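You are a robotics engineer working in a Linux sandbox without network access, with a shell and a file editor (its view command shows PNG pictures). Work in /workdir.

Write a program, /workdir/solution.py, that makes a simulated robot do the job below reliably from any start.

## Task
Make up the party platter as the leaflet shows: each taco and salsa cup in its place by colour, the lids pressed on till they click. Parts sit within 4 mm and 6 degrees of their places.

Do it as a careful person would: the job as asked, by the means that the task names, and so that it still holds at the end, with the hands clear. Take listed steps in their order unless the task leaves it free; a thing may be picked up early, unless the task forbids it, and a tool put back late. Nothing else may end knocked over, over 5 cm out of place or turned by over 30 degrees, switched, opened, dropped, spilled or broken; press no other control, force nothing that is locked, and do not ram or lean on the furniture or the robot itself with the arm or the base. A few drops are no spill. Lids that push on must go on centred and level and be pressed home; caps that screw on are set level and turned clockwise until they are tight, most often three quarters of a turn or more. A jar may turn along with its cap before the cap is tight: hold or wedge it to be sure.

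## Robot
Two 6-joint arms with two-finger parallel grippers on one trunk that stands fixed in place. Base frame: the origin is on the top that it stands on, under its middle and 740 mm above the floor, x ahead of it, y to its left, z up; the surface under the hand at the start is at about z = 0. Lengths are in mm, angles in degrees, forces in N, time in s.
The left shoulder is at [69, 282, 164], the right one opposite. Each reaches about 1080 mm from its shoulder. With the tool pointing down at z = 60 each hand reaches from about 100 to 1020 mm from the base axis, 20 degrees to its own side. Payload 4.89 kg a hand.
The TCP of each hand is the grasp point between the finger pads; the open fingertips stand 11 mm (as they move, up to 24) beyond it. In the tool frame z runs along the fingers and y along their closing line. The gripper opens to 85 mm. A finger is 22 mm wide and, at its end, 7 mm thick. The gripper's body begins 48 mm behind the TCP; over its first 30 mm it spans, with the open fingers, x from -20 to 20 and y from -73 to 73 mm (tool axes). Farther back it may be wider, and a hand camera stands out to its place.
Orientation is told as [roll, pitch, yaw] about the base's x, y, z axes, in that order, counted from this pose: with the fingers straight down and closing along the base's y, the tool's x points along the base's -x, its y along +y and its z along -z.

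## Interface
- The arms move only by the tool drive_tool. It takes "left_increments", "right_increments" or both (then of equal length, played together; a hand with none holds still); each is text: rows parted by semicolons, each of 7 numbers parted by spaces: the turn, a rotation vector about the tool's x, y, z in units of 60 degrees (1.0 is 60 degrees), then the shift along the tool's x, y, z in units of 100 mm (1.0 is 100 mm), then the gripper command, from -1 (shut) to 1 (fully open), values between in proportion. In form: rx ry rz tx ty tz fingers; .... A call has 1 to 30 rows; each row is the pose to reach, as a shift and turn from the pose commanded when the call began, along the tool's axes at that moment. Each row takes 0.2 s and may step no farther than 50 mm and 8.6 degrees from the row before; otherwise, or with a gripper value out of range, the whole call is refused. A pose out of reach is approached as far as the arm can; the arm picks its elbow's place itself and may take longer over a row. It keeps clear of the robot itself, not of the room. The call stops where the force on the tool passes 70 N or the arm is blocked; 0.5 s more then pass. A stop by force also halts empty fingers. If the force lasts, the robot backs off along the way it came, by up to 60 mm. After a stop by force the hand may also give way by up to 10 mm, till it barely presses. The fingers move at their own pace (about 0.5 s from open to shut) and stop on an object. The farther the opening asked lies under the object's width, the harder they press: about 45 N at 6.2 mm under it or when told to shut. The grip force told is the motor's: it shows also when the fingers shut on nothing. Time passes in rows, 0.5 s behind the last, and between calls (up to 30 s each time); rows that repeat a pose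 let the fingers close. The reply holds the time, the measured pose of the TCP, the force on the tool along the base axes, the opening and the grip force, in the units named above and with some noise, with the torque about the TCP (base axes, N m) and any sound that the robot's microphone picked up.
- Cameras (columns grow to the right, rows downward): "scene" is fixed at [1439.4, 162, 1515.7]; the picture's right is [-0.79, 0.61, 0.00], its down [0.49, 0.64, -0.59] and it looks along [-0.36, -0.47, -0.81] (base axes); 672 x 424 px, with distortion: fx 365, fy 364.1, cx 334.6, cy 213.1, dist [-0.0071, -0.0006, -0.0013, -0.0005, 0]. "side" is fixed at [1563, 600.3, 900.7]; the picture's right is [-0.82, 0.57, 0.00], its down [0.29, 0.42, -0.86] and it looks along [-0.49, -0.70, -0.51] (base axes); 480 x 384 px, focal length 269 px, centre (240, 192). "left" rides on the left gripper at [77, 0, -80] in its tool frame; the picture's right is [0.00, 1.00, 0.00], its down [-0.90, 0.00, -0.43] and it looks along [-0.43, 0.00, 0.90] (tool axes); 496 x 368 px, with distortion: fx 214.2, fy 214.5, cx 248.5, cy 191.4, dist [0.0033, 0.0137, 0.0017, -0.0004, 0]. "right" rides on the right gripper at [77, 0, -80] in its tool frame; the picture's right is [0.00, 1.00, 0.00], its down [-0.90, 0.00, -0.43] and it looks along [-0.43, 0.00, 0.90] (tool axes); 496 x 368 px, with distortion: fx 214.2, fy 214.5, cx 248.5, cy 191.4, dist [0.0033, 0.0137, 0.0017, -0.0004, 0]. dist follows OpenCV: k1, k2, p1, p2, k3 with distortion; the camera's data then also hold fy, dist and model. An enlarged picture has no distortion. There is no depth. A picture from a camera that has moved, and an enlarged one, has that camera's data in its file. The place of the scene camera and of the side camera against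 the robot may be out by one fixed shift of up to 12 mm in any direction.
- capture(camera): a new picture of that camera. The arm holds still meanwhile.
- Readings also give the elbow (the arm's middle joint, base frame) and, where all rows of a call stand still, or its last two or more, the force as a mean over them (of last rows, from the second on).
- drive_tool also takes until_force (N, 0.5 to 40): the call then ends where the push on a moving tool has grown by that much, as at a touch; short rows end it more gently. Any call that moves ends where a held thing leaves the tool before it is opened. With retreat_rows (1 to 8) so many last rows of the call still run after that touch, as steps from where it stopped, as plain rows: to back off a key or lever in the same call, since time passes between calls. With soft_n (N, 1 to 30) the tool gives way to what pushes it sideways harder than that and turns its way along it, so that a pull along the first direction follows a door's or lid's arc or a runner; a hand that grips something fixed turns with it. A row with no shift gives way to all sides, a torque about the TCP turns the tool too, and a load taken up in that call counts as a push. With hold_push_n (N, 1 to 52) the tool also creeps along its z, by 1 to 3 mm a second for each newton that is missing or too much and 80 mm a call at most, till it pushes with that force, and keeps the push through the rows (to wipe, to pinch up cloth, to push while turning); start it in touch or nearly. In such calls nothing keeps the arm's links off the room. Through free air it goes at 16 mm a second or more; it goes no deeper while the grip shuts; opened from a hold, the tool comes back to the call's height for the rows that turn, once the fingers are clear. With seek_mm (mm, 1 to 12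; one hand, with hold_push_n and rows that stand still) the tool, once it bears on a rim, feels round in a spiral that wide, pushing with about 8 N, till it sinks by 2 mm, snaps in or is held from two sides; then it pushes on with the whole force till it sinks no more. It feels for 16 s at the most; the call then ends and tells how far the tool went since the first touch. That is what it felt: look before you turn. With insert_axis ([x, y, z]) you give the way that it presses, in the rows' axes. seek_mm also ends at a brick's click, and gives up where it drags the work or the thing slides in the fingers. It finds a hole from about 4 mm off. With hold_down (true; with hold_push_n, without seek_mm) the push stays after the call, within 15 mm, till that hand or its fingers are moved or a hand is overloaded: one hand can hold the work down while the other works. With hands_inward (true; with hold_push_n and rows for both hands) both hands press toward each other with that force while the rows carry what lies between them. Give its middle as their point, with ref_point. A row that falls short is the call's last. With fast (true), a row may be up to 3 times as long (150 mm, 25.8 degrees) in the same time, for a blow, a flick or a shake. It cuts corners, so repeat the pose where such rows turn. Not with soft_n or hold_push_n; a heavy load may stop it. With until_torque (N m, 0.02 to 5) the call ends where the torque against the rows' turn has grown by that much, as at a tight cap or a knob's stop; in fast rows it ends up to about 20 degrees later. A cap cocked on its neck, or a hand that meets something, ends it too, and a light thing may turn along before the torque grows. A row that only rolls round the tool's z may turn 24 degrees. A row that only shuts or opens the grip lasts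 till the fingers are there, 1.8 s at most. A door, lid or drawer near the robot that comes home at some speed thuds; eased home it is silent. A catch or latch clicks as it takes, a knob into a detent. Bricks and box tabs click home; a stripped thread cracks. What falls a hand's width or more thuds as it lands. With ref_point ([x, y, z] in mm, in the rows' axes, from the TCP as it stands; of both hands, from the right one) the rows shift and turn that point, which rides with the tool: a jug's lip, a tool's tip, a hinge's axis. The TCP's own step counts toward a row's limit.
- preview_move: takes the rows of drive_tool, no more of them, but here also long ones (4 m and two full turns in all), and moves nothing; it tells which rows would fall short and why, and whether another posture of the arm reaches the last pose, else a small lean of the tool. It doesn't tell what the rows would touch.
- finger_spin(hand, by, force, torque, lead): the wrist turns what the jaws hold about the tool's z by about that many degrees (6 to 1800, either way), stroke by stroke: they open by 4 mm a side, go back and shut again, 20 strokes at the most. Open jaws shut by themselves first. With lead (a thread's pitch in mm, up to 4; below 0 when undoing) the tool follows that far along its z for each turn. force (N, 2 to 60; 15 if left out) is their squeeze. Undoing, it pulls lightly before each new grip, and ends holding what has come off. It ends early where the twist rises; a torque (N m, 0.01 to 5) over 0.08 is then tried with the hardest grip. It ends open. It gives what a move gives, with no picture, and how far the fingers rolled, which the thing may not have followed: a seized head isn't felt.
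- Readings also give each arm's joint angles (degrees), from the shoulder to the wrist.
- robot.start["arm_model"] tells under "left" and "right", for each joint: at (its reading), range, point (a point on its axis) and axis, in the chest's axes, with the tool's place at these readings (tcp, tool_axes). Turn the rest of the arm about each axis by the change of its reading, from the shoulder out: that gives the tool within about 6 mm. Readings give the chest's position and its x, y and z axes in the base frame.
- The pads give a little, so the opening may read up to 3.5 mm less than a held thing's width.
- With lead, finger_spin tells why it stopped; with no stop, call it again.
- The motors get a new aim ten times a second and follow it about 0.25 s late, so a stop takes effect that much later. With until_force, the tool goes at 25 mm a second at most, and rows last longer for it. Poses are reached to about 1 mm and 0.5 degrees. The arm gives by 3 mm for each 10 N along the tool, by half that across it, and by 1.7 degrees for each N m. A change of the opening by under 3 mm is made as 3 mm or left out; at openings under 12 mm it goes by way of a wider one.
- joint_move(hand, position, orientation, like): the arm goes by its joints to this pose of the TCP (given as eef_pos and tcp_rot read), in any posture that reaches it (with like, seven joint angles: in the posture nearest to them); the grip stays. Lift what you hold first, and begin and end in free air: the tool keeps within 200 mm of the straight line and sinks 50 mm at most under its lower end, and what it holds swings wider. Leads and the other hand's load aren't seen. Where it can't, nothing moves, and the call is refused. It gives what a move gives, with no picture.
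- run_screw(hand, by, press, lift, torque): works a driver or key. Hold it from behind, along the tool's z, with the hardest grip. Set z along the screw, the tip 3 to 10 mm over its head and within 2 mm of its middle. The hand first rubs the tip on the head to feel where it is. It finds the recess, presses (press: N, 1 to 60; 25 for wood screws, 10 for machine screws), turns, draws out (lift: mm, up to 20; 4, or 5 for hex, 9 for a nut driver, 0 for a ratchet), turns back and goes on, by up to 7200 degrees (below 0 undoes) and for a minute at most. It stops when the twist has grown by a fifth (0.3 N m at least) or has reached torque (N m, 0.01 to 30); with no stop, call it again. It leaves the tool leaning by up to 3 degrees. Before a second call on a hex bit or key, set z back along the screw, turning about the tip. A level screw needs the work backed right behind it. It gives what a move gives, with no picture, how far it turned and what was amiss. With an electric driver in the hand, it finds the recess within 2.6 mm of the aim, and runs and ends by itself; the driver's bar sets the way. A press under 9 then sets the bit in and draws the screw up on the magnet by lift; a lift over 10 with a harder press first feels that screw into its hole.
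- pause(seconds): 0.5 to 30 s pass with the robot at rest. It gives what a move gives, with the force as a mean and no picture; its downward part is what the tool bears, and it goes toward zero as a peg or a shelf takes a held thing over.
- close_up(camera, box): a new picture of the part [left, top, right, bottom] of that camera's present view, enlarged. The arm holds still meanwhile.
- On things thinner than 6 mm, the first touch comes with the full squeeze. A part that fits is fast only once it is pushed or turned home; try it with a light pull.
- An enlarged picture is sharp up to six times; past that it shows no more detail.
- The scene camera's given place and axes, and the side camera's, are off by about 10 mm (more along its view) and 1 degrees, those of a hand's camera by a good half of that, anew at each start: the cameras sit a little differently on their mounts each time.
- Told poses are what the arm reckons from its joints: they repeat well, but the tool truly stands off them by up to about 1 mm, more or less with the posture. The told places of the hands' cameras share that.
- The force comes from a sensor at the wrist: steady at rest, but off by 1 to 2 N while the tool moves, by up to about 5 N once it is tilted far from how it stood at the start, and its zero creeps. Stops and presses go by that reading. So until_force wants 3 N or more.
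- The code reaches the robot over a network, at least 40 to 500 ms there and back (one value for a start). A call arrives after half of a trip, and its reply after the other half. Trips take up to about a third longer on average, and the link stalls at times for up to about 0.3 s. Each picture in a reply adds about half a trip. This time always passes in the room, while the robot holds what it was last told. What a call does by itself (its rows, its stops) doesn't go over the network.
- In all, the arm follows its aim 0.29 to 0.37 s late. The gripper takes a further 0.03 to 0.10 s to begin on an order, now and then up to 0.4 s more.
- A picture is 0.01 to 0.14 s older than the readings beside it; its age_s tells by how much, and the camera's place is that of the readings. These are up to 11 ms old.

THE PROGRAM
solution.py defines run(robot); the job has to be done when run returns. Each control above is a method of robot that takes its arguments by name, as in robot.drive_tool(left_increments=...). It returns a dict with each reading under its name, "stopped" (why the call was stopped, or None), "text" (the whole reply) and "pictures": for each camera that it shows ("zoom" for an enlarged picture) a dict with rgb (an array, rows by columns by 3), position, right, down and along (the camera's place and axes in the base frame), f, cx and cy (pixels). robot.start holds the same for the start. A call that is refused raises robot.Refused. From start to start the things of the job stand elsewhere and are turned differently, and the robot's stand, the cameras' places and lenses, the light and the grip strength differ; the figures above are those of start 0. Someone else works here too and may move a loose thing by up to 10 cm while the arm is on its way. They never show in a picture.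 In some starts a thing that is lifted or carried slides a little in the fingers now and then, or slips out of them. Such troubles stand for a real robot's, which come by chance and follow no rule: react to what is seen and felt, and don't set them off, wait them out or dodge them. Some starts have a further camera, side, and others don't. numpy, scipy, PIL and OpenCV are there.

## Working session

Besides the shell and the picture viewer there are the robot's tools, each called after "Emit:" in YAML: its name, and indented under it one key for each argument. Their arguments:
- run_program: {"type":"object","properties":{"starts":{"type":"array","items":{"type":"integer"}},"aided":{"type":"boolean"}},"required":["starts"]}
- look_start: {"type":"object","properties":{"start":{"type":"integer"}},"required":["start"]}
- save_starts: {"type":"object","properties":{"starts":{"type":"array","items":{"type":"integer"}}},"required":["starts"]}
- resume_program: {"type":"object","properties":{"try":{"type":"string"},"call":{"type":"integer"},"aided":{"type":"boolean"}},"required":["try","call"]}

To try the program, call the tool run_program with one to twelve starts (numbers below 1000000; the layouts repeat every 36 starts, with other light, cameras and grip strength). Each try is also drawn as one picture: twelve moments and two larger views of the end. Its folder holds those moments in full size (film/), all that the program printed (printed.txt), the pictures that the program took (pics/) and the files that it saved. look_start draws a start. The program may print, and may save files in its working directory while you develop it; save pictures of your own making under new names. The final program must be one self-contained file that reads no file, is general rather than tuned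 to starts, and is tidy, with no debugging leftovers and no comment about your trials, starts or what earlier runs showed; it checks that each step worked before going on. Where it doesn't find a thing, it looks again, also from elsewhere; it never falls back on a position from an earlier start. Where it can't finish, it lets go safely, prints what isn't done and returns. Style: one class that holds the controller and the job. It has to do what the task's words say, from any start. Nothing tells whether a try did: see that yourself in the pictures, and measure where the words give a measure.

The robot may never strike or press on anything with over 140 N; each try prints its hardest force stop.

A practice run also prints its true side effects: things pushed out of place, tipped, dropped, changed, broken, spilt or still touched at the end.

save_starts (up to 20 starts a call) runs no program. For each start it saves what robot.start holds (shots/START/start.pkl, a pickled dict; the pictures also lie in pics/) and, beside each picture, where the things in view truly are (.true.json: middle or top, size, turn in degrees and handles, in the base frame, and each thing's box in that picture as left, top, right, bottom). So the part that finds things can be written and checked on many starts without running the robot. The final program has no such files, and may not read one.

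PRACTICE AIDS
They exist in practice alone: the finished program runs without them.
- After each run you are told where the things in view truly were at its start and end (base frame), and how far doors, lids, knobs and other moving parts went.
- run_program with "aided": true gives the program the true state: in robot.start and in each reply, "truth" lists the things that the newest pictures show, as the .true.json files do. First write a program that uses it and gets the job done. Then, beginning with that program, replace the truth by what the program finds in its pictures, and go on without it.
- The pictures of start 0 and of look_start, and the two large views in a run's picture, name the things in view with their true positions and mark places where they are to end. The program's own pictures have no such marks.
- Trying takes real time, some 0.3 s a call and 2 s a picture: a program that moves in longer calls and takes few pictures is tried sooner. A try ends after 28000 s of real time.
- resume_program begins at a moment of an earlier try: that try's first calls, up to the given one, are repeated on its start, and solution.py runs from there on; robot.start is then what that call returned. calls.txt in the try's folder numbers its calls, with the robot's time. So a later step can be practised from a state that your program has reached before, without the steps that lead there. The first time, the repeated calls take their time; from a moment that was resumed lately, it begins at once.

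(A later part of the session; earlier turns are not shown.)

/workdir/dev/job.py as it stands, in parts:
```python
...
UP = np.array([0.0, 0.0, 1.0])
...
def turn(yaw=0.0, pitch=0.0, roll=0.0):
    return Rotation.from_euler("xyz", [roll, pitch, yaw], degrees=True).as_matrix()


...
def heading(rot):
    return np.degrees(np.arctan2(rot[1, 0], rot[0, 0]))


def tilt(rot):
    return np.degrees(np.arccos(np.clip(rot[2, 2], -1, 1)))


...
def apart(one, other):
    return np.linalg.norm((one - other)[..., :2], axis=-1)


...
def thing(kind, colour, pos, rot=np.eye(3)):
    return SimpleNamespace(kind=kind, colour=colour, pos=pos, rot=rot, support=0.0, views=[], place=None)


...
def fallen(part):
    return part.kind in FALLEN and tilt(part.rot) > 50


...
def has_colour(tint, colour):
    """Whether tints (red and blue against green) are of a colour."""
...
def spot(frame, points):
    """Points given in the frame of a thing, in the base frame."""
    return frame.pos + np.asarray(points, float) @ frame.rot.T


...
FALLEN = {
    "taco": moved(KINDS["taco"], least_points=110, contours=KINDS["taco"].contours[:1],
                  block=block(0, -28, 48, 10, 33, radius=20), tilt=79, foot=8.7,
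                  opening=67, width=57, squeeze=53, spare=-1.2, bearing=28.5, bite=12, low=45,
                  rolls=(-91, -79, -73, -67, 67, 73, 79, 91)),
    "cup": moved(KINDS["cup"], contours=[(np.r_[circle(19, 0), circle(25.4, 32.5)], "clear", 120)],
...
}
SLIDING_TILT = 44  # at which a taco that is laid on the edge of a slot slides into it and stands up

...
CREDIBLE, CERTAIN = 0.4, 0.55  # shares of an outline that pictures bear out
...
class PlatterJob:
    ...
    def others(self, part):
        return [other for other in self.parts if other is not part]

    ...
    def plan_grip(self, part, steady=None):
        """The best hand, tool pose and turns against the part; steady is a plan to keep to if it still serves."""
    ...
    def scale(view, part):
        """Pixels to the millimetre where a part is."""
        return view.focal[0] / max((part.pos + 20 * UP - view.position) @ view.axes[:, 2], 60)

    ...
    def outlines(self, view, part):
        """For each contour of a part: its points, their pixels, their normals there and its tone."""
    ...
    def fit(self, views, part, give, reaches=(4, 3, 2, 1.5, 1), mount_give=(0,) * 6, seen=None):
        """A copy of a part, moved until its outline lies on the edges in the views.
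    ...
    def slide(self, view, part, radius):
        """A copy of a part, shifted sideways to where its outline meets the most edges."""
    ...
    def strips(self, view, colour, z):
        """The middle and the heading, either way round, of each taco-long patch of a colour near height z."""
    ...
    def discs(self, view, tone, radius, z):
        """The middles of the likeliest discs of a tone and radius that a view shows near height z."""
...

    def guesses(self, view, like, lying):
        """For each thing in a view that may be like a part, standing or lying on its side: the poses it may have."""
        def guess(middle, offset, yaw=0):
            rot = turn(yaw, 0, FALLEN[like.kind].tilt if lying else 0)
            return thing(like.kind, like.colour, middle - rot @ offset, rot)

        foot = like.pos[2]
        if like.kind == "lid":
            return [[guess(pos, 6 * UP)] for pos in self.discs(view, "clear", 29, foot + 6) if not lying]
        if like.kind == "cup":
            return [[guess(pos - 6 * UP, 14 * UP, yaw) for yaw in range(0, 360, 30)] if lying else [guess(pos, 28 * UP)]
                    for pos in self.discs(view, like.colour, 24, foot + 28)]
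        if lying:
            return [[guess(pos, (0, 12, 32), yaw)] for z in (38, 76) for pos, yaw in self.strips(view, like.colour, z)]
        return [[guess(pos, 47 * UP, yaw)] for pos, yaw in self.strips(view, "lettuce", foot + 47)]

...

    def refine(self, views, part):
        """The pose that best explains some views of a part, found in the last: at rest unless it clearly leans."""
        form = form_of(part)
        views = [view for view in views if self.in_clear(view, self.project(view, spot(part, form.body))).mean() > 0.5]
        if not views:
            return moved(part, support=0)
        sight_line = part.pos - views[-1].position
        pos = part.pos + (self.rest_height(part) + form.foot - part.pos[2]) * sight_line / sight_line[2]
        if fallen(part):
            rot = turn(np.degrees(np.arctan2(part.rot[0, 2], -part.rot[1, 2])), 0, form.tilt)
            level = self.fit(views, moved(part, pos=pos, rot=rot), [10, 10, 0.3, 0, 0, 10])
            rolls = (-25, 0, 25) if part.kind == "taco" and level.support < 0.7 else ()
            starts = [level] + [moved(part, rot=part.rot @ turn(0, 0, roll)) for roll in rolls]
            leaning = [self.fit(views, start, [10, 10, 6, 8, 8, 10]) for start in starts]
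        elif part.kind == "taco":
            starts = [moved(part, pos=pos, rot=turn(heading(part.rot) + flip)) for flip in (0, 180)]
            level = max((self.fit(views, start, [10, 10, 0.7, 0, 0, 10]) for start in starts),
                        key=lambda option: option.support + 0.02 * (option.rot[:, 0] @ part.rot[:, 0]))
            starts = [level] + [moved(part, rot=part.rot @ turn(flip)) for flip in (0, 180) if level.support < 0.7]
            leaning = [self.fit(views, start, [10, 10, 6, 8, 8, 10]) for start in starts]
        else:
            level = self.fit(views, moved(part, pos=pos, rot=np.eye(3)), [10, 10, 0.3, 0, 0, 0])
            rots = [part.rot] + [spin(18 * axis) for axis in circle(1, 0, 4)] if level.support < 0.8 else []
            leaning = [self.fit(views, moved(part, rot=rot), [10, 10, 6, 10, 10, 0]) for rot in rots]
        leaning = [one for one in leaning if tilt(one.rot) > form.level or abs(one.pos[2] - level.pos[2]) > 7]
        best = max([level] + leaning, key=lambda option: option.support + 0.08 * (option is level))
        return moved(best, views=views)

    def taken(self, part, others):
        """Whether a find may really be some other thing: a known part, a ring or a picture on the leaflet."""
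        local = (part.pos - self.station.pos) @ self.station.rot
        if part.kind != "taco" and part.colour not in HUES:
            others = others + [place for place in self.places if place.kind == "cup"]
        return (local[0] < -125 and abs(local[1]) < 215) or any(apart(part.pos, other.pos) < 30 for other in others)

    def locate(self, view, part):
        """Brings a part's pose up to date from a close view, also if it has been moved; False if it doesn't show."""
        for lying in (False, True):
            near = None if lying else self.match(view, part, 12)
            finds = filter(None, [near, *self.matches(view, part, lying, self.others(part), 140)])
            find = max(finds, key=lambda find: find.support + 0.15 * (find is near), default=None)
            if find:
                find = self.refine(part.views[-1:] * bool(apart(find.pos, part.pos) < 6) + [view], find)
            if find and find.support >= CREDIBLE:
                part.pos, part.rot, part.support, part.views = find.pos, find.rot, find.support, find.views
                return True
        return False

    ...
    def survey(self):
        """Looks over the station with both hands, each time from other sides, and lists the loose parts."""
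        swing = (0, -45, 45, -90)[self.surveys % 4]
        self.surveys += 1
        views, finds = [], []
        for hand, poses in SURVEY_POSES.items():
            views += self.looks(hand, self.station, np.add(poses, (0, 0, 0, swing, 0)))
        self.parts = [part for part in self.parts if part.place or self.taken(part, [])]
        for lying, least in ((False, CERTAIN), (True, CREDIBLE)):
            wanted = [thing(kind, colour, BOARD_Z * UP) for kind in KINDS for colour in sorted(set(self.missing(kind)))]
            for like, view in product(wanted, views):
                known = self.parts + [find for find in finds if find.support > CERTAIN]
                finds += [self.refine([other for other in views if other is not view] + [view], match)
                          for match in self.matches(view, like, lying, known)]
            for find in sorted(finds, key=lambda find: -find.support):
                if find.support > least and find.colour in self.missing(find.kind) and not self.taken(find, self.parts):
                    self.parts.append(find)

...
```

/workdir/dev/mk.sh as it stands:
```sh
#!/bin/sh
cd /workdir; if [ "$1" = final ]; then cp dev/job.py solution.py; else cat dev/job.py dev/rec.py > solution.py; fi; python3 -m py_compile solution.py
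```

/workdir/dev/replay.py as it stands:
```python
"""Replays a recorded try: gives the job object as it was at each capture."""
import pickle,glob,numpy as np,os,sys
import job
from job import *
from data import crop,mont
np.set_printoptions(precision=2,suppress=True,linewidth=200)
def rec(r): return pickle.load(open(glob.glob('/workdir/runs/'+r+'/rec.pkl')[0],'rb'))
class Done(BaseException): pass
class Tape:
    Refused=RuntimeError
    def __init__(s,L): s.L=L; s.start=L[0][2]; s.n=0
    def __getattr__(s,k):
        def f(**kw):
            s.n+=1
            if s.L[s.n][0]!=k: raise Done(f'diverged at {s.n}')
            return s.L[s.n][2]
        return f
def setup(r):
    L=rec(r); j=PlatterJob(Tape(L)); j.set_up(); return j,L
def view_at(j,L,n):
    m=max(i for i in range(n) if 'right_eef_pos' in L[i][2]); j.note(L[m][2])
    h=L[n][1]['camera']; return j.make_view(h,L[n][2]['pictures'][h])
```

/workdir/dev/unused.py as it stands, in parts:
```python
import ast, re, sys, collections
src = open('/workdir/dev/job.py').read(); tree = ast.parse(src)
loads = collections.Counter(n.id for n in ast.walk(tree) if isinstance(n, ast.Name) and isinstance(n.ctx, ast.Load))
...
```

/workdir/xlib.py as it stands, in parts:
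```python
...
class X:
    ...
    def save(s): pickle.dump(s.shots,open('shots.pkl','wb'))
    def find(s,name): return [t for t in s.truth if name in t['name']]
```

Emit:
run_program:
  starts: [109,117,121,133]
  aided: true

```text
start 109: the program ran to its end; ended at 815 s after 491 calls; force stops 0; side effects: none; picture: runs/036_start109/film.png
truly, at the start (base frame, mm): party platter middle [498.0, -54.0, 37.0], turned 88.0 degrees; yellow taco middle [401.0, -355.0, 43.0], turned 178.0 degrees; purple taco middle [544.0, 250.0, 43.0], turned 178.0 degrees; red taco middle [424.0, 254.0, 43.0], turned 178.0 degrees; yellow taco middle [521.0, -360.0, 43.0], turned 178.0 degrees; purple taco middle [461.0, -357.0, 43.0], turned 178.0 degrees; red taco middle [484.0, 252.0, 43.0], turned 178.0 degrees; red salsa cup middle [596.0, -376.0, 29.0], turned -16.0 degrees; green salsa cup middle [664.0, -123.0, 29.0], turned 58.0 degrees; white salsa cup middle [662.0, -237.0, 29.0], turned 26.0 degrees; cup lid middle [677.0, 33.0, 18.0], turned 144.0 degrees; cup lid middle [667.0, 185.0, 18.0], turned 88.0 degrees; cup lid middle [667.0, 301.0, 18.0], turned 149.0 degrees; taco rail middle [484.0, 252.0, 34.0], turned 178.0 degrees; taco rail middle [461.0, -357.0, 34.0], turned 178.0 degrees; green prep board middle [438.0, -51.0, 6.0], turned 88.0 degrees
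truly, at the end (base frame, mm): party platter middle [498.0, -53.0, 37.0], turned 88.0 degrees; yellow taco middle [450.0, -200.0, 50.0], turned 88.0 degrees; purple taco middle [458.0, 39.0, 50.0], turned 88.0 degrees; red taco middle [460.0, 98.0, 50.0], turned 88.0 degrees; yellow taco middle [456.0, -21.0, 50.0], turned 88.0 degrees; purple taco middle [451.0, -140.0, 50.0], turned 88.0 degrees; red taco middle [454.0, -82.0, 50.0], turned 87.0 degrees; red salsa cup middle [559.0, -155.0, 36.0], turned -35.0 degrees; green salsa cup middle [563.0, -56.0, 36.0], turned 56.0 degrees; white salsa cup middle [566.0, 44.0, 36.0], turned 22.0 degrees; cup lid middle [559.0, -155.0, 53.0], turned 156.0 degrees; cup lid middle [563.0, -56.0, 53.0], turned 125.0 degrees; cup lid middle [566.0, 44.0, 53.0], turned -170.0 degrees; taco rail middle [461.0, -357.0, 34.0], turned 178.0 degrees; loose red shirt middle [378.0, 497.0, 44.0], its own corners (two of the hem, then the upper outer ends) [[473.0, 506.0, 5.0], [368.0, 478.0, 2.0], [459.0, 626.0, 12.0], [448.0, 437.0, 1.0]], the middle of its top edge [267.0, 530.0, 5.0], 12% lying open; taco rail middle [484.0, 252.0, 34.0], turned 178.0 degrees
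41 survey 1 missing [[], [], []]
53   down right [ -43 -150   21] False dz 7.8 True
116 DROPPED purple taco [  8 230 142]
Moving the purple taco: it slipped out of the fingers
119   locate taco purple False [  8 230  12] d0.0 s0.67 T0 err[  1.3  -3.6 -38. ] T0/23 y-5
121   locate taco purple False [  8 230  12] d0.0 s0.67 T0 err[  1.3  -3.6 -38. ] T0/23 y-5
123   locate taco purple False [  8 230  12] d0.0 s0.67 T0 err[  1.3  -3.6 -38. ] T0/23 y-5
125   locate taco purple False [  8 230  12] d0.0 s0.67 T0 err[  1.3  -3.6 -38. ] T0/23 y-5
143 survey 2 missing [['purple'], [], []]
161 survey 3 missing [['purple'], [], []]
180 survey 4 missing [['purple'], [], []]
201 survey 5 missing [['purple'], [], []]
233 DROPPED red cup [  79 -176   96]
Moving the red cup: it slipped out of the fingers
283   locate cup white True [ 162 -112   12] d65.6 s0.70 T0 err[  2.5 -21.1   0.1] T0/0
285   locate cup white True [160 -91  12] d21.2 s0.75 T0 err[1.  0.1 0. ] T0/0
316 DROPPED lid [120  -3  82]
Moving the lid: it slipped out of the fingers
331 grip right yaw 27 lean -15 cost 31 w 57.6 f 17.6 [ 1.8  0.  20.1]
456 survey 6 missing [[], [], []]
The platter is made up.
t 815.0 calls 491

start 117: the program did not end by itself; ended at 1108 s after 701 calls; force stops 0; side effects: none; picture: runs/036_start117/film.png
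truly, at the start (base frame, mm): party platter middle [497.0, -69.0, 37.0], turned 90.0 degrees; yellow taco middle [411.0, -374.0, 43.0], turned 180.0 degrees; purple taco middle [533.0, 236.0, 43.0], turned 180.0 degrees; red taco middle [413.0, 236.0, 43.0], turned 180.0 degrees; yellow taco middle [531.0, -374.0, 43.0], turned 180.0 degrees; purple taco middle [471.0, -374.0, 43.0], turned 180.0 degrees; red taco middle [473.0, 236.0, 43.0], turned 180.0 degrees; red salsa cup middle [704.0, -410.0, 29.0], turned -146.0 degrees; green salsa cup middle [675.0, -136.0, 29.0], turned -105.0 degrees; white salsa cup middle [683.0, -323.0, 29.0], turned -1.0 degrees; cup lid middle [667.0, -18.0, 18.0], turned 64.0 degrees; cup lid middle [698.0, 131.0, 18.0], turned -81.0 degrees; cup lid middle [621.0, 254.0, 18.0], turned 5.0 degrees; taco rail middle [473.0, 236.0, 34.0], turned 180.0 degrees; loose red shirt middle [378.0, 497.0, 44.0], its own corners (two of the hem, then the upper outer ends) [[473.0, 506.0, 5.0], [368.0, 478.0, 2.0], [459.0, 626.0, 12.0], [448.0, 437.0, 1.0]], the middle of its top edge [267.0, 530.0, 5.0], 12% lying open; taco rail middle [471.0, -374.0, 34.0], turned 180.0 degrees
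truly, at the end (base frame, mm): party platter middle [497.0, -69.0, 37.0], turned 90.0 degrees; yellow taco middle [454.0, -220.0, 50.0], turned 90.0 degrees; purple taco middle [455.0, 20.0, 50.0], turned 90.0 degrees; red taco middle [455.0, 81.0, 50.0], turned 90.0 degrees; yellow taco middle [454.0, -39.0, 50.0], turned 90.0 degrees; purple taco middle [454.0, -159.0, 50.0], turned 90.0 degrees; red taco middle [454.0, -99.0, 50.0], turned 90.0 degrees; red salsa cup middle [604.0, -241.0, 42.0], turned -146.0 degrees; green salsa cup middle [562.0, -70.0, 36.0], turned -105.0 degrees; white salsa cup middle [563.0, 30.0, 36.0], turned -1.0 degrees; cup lid middle [562.0, -70.0, 53.0], turned 64.0 degrees; cup lid middle [623.0, 32.0, 28.0], turned -43.0 degrees; cup lid middle [563.0, 30.0, 53.0], turned 50.0 degrees; taco rail middle [471.0, -374.0, 34.0], turned 180.0 degrees; green prep board middle [437.0, -69.0, 6.0], turned 90.0 degrees; loose red shirt middle [378.0, 497.0, 44.0], its own corners (two of the hem, then the upper outer ends) [[473.0, 506.0, 5.0], [368.0, 478.0, 2.0], [459.0, 626.0, 12.0], [448.0, 437.0, 1.0]], the middle of its top edge [267.0, 530.0, 5.0], 12% lying open
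cup red True [ 132 -172   33] d19.3 s0.51 T72 err[ 8.1  0.7 -3.6] T72/0
672   locate cup red True [ 111 -173   18] d20.8 s0.45 T0 err[ 3.5 -1.4 -6.5] T0/0
674   locate cup red True [ 132 -172   33] d21.1 s0.50 T72 err[ 8.3  0.6 -3.9] T72/0
676   locate cup red True [ 111 -173   18] d20.8 s0.46 T0 err[ 3.8 -1.4 -6.6] T0/0
678   locate cup red True [ 132 -172   33] d20.8 s0.52 T72 err[ 8.4  0.8 -4. ] T72/0
680   locate cup red True [ 111 -173   18] d21.0 s0.45 T0 err[ 3.5 -1.5 -6.6] T0/0
682   locate cup red True [ 132 -172   33] d20.9 s0.50 T73 err[ 8.2  0.9 -4.1] T72/0
Moving the red cup: the fingers didn't get round it
684   locate cup red True [ 106 -172   27] d25.6 s0.96 T1 err[-0.8  0.   1.7] T1/0
688   locate cup red True [ 137 -163   26] d31.3 s0.48 T65 err[15.   3.8 -8.7] T64/0
690   locate cup red True [ 113 -171   18] d25.7 s0.43 T0 err[ 5.3  0.3 -6.6] T0/0
692   locate cup red True [ 132 -173   34] d18.7 s0.52 T72 err[ 7.9  0.6 -3.3] T72/0
694   locate cup red True [ 108 -171   28] d23.4 s0.53 T12 err[-2.8  0.5  2.3] T11/0
700   locate cup red True [ 127 -154   32] d23.2 s0.42 T73 err[ 8.5  5.4 -5.3] T73/0
t 1108.2 calls 701
Traceback (most recent call last):
  File "solution.py", line 1209, in run
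    try: j.run()
         ~~~~~^^
  File "solution.py", line 1130, in run
    self.arrange("cup")
    ~~~~~~~~~~~~^^^^^^^
  File "solution.py", line 1095, in arrange
    self.fill(place)
    ~~~~~~~~~^^^^^^^
  File "solution.py", line 1061, in fill
    seen = self.bring(part, place)
  File "solution.py", line 1003, in bring
    plan = self.pick_up(part)
  File "solution.py", line 1181, in pick_up
    p = super().pick_up(part); h = p.hand
  File "solution.py", line 898, in pick_up
    self.travel(hand, (plan.pos + HOVER * UP, plan.rot))
    ~~~~~~~~~~~^^^^^^^^^^^^^^^^^^^^^^^^^^^^^^^^^^^^^^^^^
  File "solution.py", line 329, in travel
    self.drive(hand, route + [pose])
    ~~~~~~~~~~^^^^^^^^^^^^^^^^^^^^^^
  File "solution.py", line 280, in drive
    self.note(self.robot.drive_tool(**{hand + "_increments": text}, **options))
              ~~~~~~~~~~~~~~~~~~~~~^^^^^^^^^^^^^^^^^^^^^^^^^^^^^^^^^^^^^^^^^^^
  File "solution.py", line 1158, in f
    if s.n > 700: raise KeyboardInterrupt
                  ^^^^^^^^^^^^^^^^^^^^^^^
KeyboardInterrupt

start 121: the program ran to its end; ended at 873 s after 519 calls; force stops 0; side effects: none; picture: runs/036_start121/film.png
truly, at the start (base frame, mm): party platter middle [495.0, -51.0, 37.0], turned 87.0 degrees; yellow taco middle [396.0, -352.0, 43.0], turned 177.0 degrees; purple taco middle [545.0, 252.0, 43.0], turned 177.0 degrees; red taco middle [425.0, 257.0, 43.0], turned 177.0 degrees; yellow taco middle [516.0, -358.0, 43.0], turned 177.0 degrees; purple taco middle [456.0, -355.0, 43.0], turned 177.0 degrees; red taco middle [485.0, 254.0, 43.0], turned 177.0 degrees; red salsa cup middle [640.0, -430.0, 29.0], turned 100.0 degrees; green salsa cup middle [664.0, -192.0, 29.0], turned 99.0 degrees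; white salsa cup middle [686.0, -306.0, 29.0], turned 156.0 degrees; cup lid middle [694.0, 90.0, 18.0], turned -10.0 degrees; cup lid middle [707.0, 183.0, 18.0], turned 146.0 degrees; cup lid middle [644.0, 315.0, 18.0], turned 147.0 degrees; taco rail middle [485.0, 254.0, 34.0], turned 177.0 degrees; green prep board middle [436.0, -48.0, 6.0], turned 87.0 degrees; platter leaflet middle [269.0, -40.0, 145.0], turned 87.0 degrees
truly, at the end (base frame, mm): party platter middle [495.0, -51.0, 37.0], turned 87.0 degrees; yellow taco middle [444.0, -198.0, 50.0], turned 87.0 degrees; purple taco middle [456.0, 42.0, 50.0], turned 87.0 degrees; red taco middle [460.0, 101.0, 50.0], turned 87.0 degrees; yellow taco middle [454.0, -18.0, 50.0], turned 87.0 degrees; purple taco middle [447.0, -138.0, 50.0], turned 87.0 degrees; red taco middle [451.0, -78.0, 50.0], turned 87.0 degrees; red salsa cup middle [556.0, -154.0, 36.0], turned 97.0 degrees; green salsa cup middle [560.0, -54.0, 36.0], turned 99.0 degrees; white salsa cup middle [565.0, 46.0, 36.0], turned 153.0 degrees; cup lid middle [556.0, -154.0, 53.0], turned 30.0 degrees; cup lid middle [560.0, -54.0, 53.0], turned -175.0 degrees; cup lid middle [581.0, 68.0, 47.0], turned 152.0 degrees; taco rail middle [456.0, -355.0, 34.0], turned 177.0 degrees; loose red shirt middle [378.0, 497.0, 44.0], its own corners (two of the hem, then the upper outer ends) [[473.0, 506.0, 5.0], [368.0, 478.0, 2.0], [459.0, 626.0, 12.0], [448.0, 437.0, 1.0]], the middle of its top edge [267.0, 530.0, 5.0], 12% lying open; taco rail middle [485.0, 255.0, 34.0], turned 177.0 degrees
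40 survey 1 missing [[], [], []]
80 DROPPED red taco [-28 255 152]
Moving the red taco: it slipped out of the fingers
176 DROPPED green cup [ 158 -112   96]
Moving the green cup: it slipped out of the fingers
318 DROPPED lid [ 91 106  82]
Moving the lid: it slipped out of the fingers
321   locate lid None False [ 90 106  19] d0.0 s0.77 T0 err[ 10.2 -17.9 -21.5] T0/70
323   locate lid None False [ 90 106  19] d0.0 s0.77 T0 err[ 10.2 -17.9 -21.5] T0/70
325   locate lid None False [ 90 106  19] d0.0 s0.77 T0 err[ 10.2 -17.9 -21.5] T0/70
327   locate lid None False [ 90 106  19] d0.0 s0.77 T0 err[ 10.2 -17.9 -21.5] T0/70
327 seated False [ 26.4   4.4 -29. ] lid
345 survey 2 missing [[], [], [None]]
362 survey 3 missing [[], [], []]
Moving the lid: neither hand can get at it
382 survey 4 missing [[], [], []]
Moving the lid: neither hand can get at it
384   locate lid None False [  62 -134   18] d0.0 s0.42 T0 err[ -5.2 -34.4 -28.1] T0/0
386   locate lid None False [  62 -134   18] d0.0 s0.42 T0 err[ -5.2 -34.4 -28.1] T0/0
388   locate lid None False [  62 -134   18] d0.0 s0.42 T0 err[ -5.2 -34.4 -28.1] T0/0
390   locate lid None False [  62 -134   18] d0.0 s0.42 T0 err[ -5.2 -34.4 -28.1] T0/0
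409 survey 5 missing [[], [], [None]]
443 survey 6 missing [[], [], [None]]
459 survey 7 missing [[], [], [None]]
478 survey 8 missing [[], [], []]
Moving the lid: neither hand can get at it
480   locate lid None False [  62 -134   18] d0.0 s0.42 T0 err[ -5.3 -33.5 -28.1] T0/0
482   locate lid None False [  62 -134   18] d0.0 s0.42 T0 err[ -5.3 -33.5 -28.1] T0/0
484   locate lid None False [  62 -134   18] d0.0 s0.42 T0 err[ -5.3 -33.5 -28.1] T0/0
486   locate lid None False [  62 -134   18] d0.0 s0.42 T0 err[ -5.3 -33.5 -28.1] T0/0
504 survey 9 missing [[], [], []]
Moving the lid: neither hand can get at it
506   locate lid None False [258 -25  14] d0.0 s0.41 T18 err[193.7 -35.4 -33.3] T17/0
508   locate lid None False [258 -25  14] d0.0 s0.41 T18 err[193.7 -35.4 -33.3] T17/0
510   locate lid None False [258 -25  14] d0.0 s0.41 T18 err[193.7 -35.4 -33.3] T17/0
512   locate lid None False [258 -25  14] d0.0 s0.41 T18 err[193.7 -35.4 -33.3] T17/0
Not done: lid
t 872.7 calls 519

start 133: the program ran to its end; ended at 676 s after 387 calls; force stops 0; side effects: none; picture: runs/036_start133/film.png
truly, at the start (base frame, mm): party platter middle [500.0, -70.0, 37.0], turned 90.0 degrees; yellow taco middle [415.0, -375.0, 43.0], turned 180.0 degrees; purple taco middle [535.0, 235.0, 43.0], turned 180.0 degrees; red taco middle [415.0, 235.0, 43.0], turned 180.0 degrees; yellow taco middle [535.0, -375.0, 43.0], turned 180.0 degrees; purple taco middle [475.0, -375.0, 43.0], turned 180.0 degrees; red taco middle [475.0, 235.0, 43.0], turned 180.0 degrees; red salsa cup middle [709.0, -400.0, 29.0], turned -36.0 degrees; green salsa cup middle [706.0, -191.0, 29.0], turned 153.0 degrees; white salsa cup middle [615.0, -358.0, 29.0], turned 88.0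 degrees; cup lid middle [707.0, 18.0, 18.0], turned 70.0 degrees; cup lid middle [660.0, 175.0, 18.0], turned 90.0 degrees; cup lid middle [700.0, 278.0, 18.0], turned 62.0 degrees; taco rail middle [475.0, 235.0, 34.0], turned 180.0 degrees; loose red shirt middle [378.0, 497.0, 44.0], its own corners (two of the hem, then the upper outer ends) [[473.0, 506.0, 5.0], [368.0, 478.0, 2.0], [459.0, 626.0, 12.0], [448.0, 437.0, 1.0]], the middle of its top edge [267.0, 530.0, 5.0], 12% lying open; green prep board middle [440.0, -70.0, 6.0], turned 90.0 degrees
truly, at the end (base frame, mm): party platter middle [500.0, -70.0, 37.0], turned 90.0 degrees; yellow taco middle [457.0, -221.0, 50.0], turned 90.0 degrees; purple taco middle [456.0, 21.0, 50.0], turned 90.0 degrees; red taco middle [456.0, 80.0, 50.0], turned 90.0 degrees; yellow taco middle [457.0, -40.0, 50.0], turned 90.0 degrees; purple taco middle [457.0, -160.0, 50.0], turned 91.0 degrees; red taco middle [457.0, -101.0, 50.0], turned 90.0 degrees; red salsa cup middle [565.0, -170.0, 36.0], turned -36.0 degrees; green salsa cup middle [565.0, -71.0, 36.0], turned 154.0 degrees; white salsa cup middle [565.0, 30.0, 36.0], turned 112.0 degrees; cup lid middle [565.0, -170.0, 53.0], turned 70.0 degrees; cup lid middle [565.0, -71.0, 53.0], turned 44.0 degrees; cup lid middle [565.0, 30.0, 53.0], turned 17.0 degrees; taco rail middle [475.0, -375.0, 34.0], turned 180.0 degrees; loose red shirt middle [378.0, 497.0, 44.0], its own corners (two of the hem, then the upper outer ends) [[473.0, 506.0, 5.0], [368.0, 478.0, 2.0], [459.0, 626.0, 12.0], [448.0, 437.0, 1.0]], the middle of its top edge [267.0, 530.0, 5.0], 12% lying open; green prep board middle [440.0, -70.0, 6.0], turned 90.0 degrees
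41 survey 1 missing [[], [], []]
127 DROPPED red taco [-64 227 142]
Moving the red taco: it slipped out of the fingers
165   locate taco purple True [-30  90  21] d14.7 s0.63 T0 err[-0.4  0.3  0.2] T0/0 y0
165 seated False [13.4  0.1  0.2] taco
167 seated False [13.5 -0.1 -0.2] taco
229 DROPPED white cup [ 81 -35 103]
Moving the white cup: it slipped out of the fingers
232   locate cup white False [ 81 -35  18] d0.0 s0.61 T0 err[ 1.4 11.3 -5.6] T0/78
242 grip right yaw 108 lean 75 cost 309 w 50.3 f 17.7 [-30.7  -0.   26.8]
279 DROPPED lid [150  13  75]
Moving the lid: it slipped out of the fingers
!!! parted 314
Moving the lid: it slipped out of the fingers
317   locate lid None True [165 179  12] d42.3 s0.66 T0 err[-0.2 -1.   0.5] T0/0
The platter is made up.
t 676.3 calls 387
```

```bash
cd /workdir; sh dev/mk.sh; cd dev; python3 - <<'EOF'
from replay import *
from PIL import Image
ims=[]
for r,ns in (('036_start109',(119,123)),('036_start117',(670,684)),('036_start121',(321,325))):
    L=rec(r)
    for n in ns: ims.append(L[n][2]['pictures'][L[n][1]['camera']]['rgb'])
m=np.vstack([np.hstack(ims[0::2]),np.hstack(ims[1::2])])
Image.fromarray(m).save('/tmp/drops.png')
EOF
```

```text
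(no output)
```

View /tmp/drops.png

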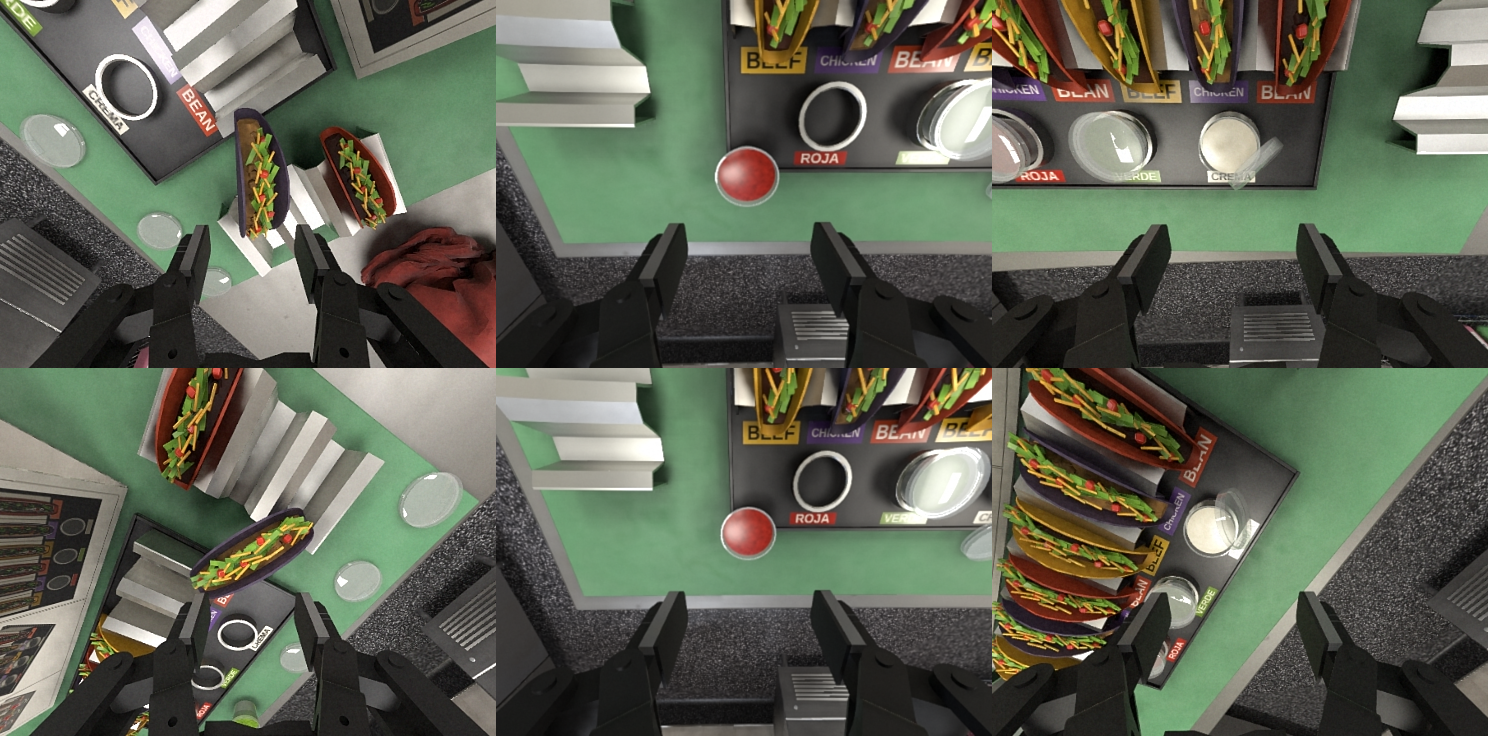

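```bash
cd /workdir; python3 - <<'EOF'
p='dev/job.py'; s=open(p).read()
def rep(old,new):
    global s
    assert s.count(old)==1, (s.count(old), old); s=s.replace(old,new)
rep('''        leaning = [one for one in leaning if tilt(one.rot) > form.level or abs(one.pos[2] - level.pos[2]) > 7]
''','''        leaning = [one for one in leaning if tilt(one.rot) > form.level or abs(one.pos[2] - level.pos[2]) > 7
                   or one.support > level.support + 0.25]
''')
old=s[s.index('    def guesses(self, view, like, lying):'):s.index('    def refine(self')]
new='''    def guesses(self, view, like, upset):
        """For each thing in a view that may be like a part: the poses it may have, at rest or else upset."""
        def guess(middle, offset, yaw=0, lying=False):
            rot = turn(yaw, 0, FALLEN[like.kind].tilt if lying else 0)
            return thing(like.kind, like.colour, middle - rot @ offset, rot)

        foot = like.pos[2]
        if like.kind == "lid":
            return [[guess(pos, 6 * UP)] for pos in self.discs(view, "clear", 29, foot + 6) if not upset]
        if like.kind == "cup":
            return [[guess(pos - 6 * UP, 14 * UP, yaw, True) for yaw in range(0, 360, 30)] if upset
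                    else [guess(pos, 28 * UP)] for pos in self.discs(view, like.colour, 24, foot + 28)]
        standing = self.strips(view, "lettuce", (PERCH_Z if upset else foot) + 47)
        lying = [strip for z in (38, 76) if upset for strip in self.strips(view, like.colour, z)]
        return ([[guess(pos, (0, 12, 32), yaw, True)] for pos, yaw in lying]
                + [[guess(pos, 47 * UP, yaw)] for pos, yaw in standing])

    def match(self, view, guess, radius):
        """The part that a view shows within radius of a guess, with its own colour just inside its outline, or None."""
        give = [10, 10, 4, 4, 4, 4 * fallen(guess)]
        if guess.kind == "taco":
            give = [10] * 6 if guess.pos[2] > PERCH_Z - 20 and not fallen(guess) else [10, 10, 3, 1, 1, 10]
        part = self.fit([view], self.slide(view, guess, radius), give)
        _, pixels, normals, _ = next(self.outlines(view, part))
        tint = self.tint(view, pixels - (2.5 if part.kind == "taco" else 7) * self.scale(view, part) * normals)
        return part if part.support > 0.3 and tint is not None and has_colour(tint, part.colour) else None

    def matches(self, view, like, upset, known, within=np.inf):
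        """The parts like one, and within a distance of it, that a view shows besides the known ones."""
        radius = 16 if like.kind == "taco" or upset else 8
        for starts in self.guesses(view, like, upset):
            found = [self.match(view, start, radius) for start in starts
                     if apart(start.pos, like.pos) < within and not self.taken(start, known)]
            if any(found):
                yield max(filter(None, found), key=lambda match: match.support)

'''
s=s.replace(old,new)
rep('''        for lying in (False, True):
            near = None if lying else self.match(view, part, 12)
            finds = filter(None, [near, *self.matches(view, part, lying, self.others(part), 140)])''','''        for upset in (False, True):
            near = None if upset else self.match(view, part, 12)
            finds = filter(None, [near, *self.matches(view, part, upset, self.others(part), 140)])''')
rep('for lying, least in ((False, CERTAIN), (True, CREDIBLE)):','for upset, least in ((False, CERTAIN), (True, CREDIBLE)):')
rep('self.matches(view, like, lying, known)]','self.matches(view, like, upset, known)]')
rep('''SLIDING_TILT = 44''','''PERCH_Z = 52  # height of the foot of a taco that has landed on top of a rail or the holder
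SLIDING_TILT = 44''')
open(p,'w').write(s)
EOF
cat > dev/t47.py <<'EOF'
from replay import *
import time
def tr(L,n,name,near):
    for i in range(n,0,-1):
        T=[t for t in L[i][2].get('truth') or [] if t['name']==name]
        if T: t=min(T,key=lambda t:np.linalg.norm(np.array(t['centre'])-near)); return t['centre'],t['tilt'],t['yaw']
j,L=setup('036_start109')
for n in (119,121,123,125):
    v=view_at(j,L,n); p=thing('taco','purple',spot(j.station,[8,230,12]),turn(55)); j.parts=[p]; t=time.time()
    ok=j.locate(v,p); c=spot(p,[0,0,29]); print(n,ok,c,'T%.0f'%tilt(p.rot),'h%.0f s%.2f'%(heading(p.rot),p.support),tr(L,n,'purple taco',c),'%.1fs'%(time.time()-t))
    if ok:
        try: q=j.plan_grip(p); print('   ',q.hand,q.roll,q.lean,q.cost)
        except Setback as e: print(e)
j,L=setup('036_start117'); p=thing('cup','red',spot(j.station,[111,-173,18])); j.parts=[p]
for n in (670,672,674,676,678,680,682,684,688,690):
    v=view_at(j,L,n); ok=j.locate(v,p); c=spot(p,[0,0,17]); print(n,ok,c,'T%.0f'%tilt(p.rot),'s%.2f'%p.support,tr(L,n,'red salsa cup',c))
EOF
cd dev; python3 t47.py; grep -n "DROPPED" ../runs/036_start117/printed.txt; awk '$1>=200 && $1<=260' ../runs/036_start117/log.txt | grep -v survey | head -24
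```

```text
119 True [513.17 179.67  81.6 ] T19 h57 s0.58 ([513.0, 180.0, 79.0], 23, 151.0) 0.3s
    right 0 0 43.13942057159902
121 True [513.33 180.51  78.88] T21 h56 s0.69 ([513.0, 180.0, 79.0], 23, 151.0) 0.3s
    right 0 0 44.557224394418526
123 False [514.62 176.44  41.  ] T0 h55 s0.00 ([513.0, 180.0, 79.0], 23, 151.0) 0.3s
125 True [508.88 189.51  83.2 ] T7 h66 s0.46 ([513.0, 180.0, 79.0], 23, 151.0) 0.3s
    right 0 0 33.64430753466627
670 True [ 603.96 -240.89   41.87] T1 s0.95 ([604.0, -241.0, 42.0], 0, -146.0)
672 True [ 604.   -240.85   41.62] T1 s0.90 ([604.0, -241.0, 42.0], 0, -146.0)
674 True [ 604.19 -240.91   41.36] T1 s0.89 ([604.0, -241.0, 42.0], 0, -146.0)
676 True [ 604.16 -240.92   41.45] T1 s0.89 ([604.0, -241.0, 42.0], 0, -146.0)
678 True [ 604.18 -240.82   41.48] T1 s0.90 ([604.0, -241.0, 42.0], 0, -146.0)
680 True [ 604.22 -240.86   41.37] T1 s0.90 ([604.0, -241.0, 42.0], 0, -146.0)
682 True [ 603.84 -240.87   41.7 ] T1 s0.90 ([604.0, -241.0, 42.0], 0, -146.0)
684 True [ 603.79 -240.88   42.08] T0 s0.92 ([604.0, -241.0, 42.0], 0, -146.0)
688 True [ 604.24 -240.74   41.35] T1 s0.88 ([604.0, -241.0, 42.0], 0, -146.0)
690 True [ 604.37 -240.69   41.19] T1 s0.83 ([604.0, -241.0, 42.0], 0, -146.0)
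2:126 DROPPED red taco [-60 212 143]
8:198 DROPPED red cup [ 107 -172   96]
60:493 DROPPED lid [ 96 106  82]
201   locate cup red True [ 107 -172   22] d1.1 s0.53 T11 err[ 2.1  0.3 -3.4] T10/0
201 seated False [ 42.5 -72.3   2.9]
203   locate cup red True [ 108 -170   19] d2.5 s0.41 T0 err[ 0.9  1.1 -6.4] T0/0
205   locate cup red True [ 109 -170   19] d1.0 s0.43 T0 err[ 1.9  1.4 -6.5] T0/0
207   locate cup red False [ 109 -170   19] d0.0 s0.43 T0 err[ 1.9  1.4 -6.5] T0/0
209   locate cup red True [ 109 -171   19] d0.7 s0.43 T0 err[ 1.4  0.9 -6.5] T0/0
211   locate cup red True [ 136 -171   32] d26.7 s0.48 T75 err[11.7  1.4 -5.5] T75/0
213   locate cup red True [ 107 -172   22] d28.5 s0.54 T11 err[ 2.7  0.1 -3.3] T11/0
215   locate cup red True [ 110 -170   18] d3.3 s0.44 T0 err[ 2.4  1.1 -6.5] T0/0
217   locate cup red True [ 109 -170   19] d0.9 s0.42 T0 err[ 1.5  1.3 -6.4] T0/0
219   locate cup red True [ 127 -154   31] d24.4 s0.41 T73 err[ 8.8  5.5 -6. ] T72/0
221   locate cup red True [ 107 -172   25] d26.9 s0.68 T1 err[-1.  -0.3  0.5] T1/0
223   locate cup red True [ 107 -172   26] d0.6 s0.75 T2 err[-0.8 -0.2  0.8] T1/0
225   locate cup red True [ 137 -163   26] d32.0 s0.43 T67 err[14.8  3.3 -9.3] T67/0
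227   locate cup red True [ 109 -171   18] d29.4 s0.45 T0 err[ 1.3  0.5 -6.5] T0/0
227 seated False [ 44.7 -71.2  -0.5]
229   locate cup red True [ 109 -171   19] d0.1 s0.43 T0 err[ 1.3  0.6 -6.5] T0/0
231   locate cup red False [ 109 -171   19] d0.0 s0.43 T0 err[ 1.3  0.6 -6.5] T0/0
233   locate cup red True [ 108 -172   21] d1.9 s0.51 T11 err[ 3.2  0.4 -4.8] T11/0
235   locate cup red False [ 108 -172   21] d0.0 s0.51 T11 err[ 3.2  0.4 -4.8] T11/0
237   locate cup red True [ 109 -170   19] d2.4 s0.44 T0 err[ 1.6  1.1 -6.5] T0/0
237 seated False [ 45.  -70.6  -0.5]
255   locate cup red False [ 106 -173   27] d0.0 s0.74 T3 err[-0.9 -1.   1.7] T3/0
257   locate cup red True [ 106 -173   26] d0.6 s0.82 T3 err[-0.9 -0.4  1.1] T2/0
```

```bash
cd /workdir; python3 - <<'EOF'
p='dev/job.py'; s=open(p).read()
def rep(old,new):
    global s
    assert s.count(old)==1, (s.count(old), old); s=s.replace(old,new)
rep('''        for upset in (False, True):
            near = None''','''        twins = [other for other in self.others(part) if other.kind == part.kind]
        for upset in (False, True):
            near = None''')
rep('''            if find and find.support >= CREDIBLE:
''','''            if find and find.support >= CREDIBLE and all(apart(find.pos, twin.pos) > 20 for twin in twins):
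''')
open(p,'w').write(s)
EOF
python3 dev/unused.py; cp dev/job.py dev/job_v8.py; cat dev/job.py dev/rec.py dev/x7.py > solution.py; python3 -m py_compile solution.py
```

```text
unused global run
unused function __init__
attributes never read ['floor', 'top']
long []
```

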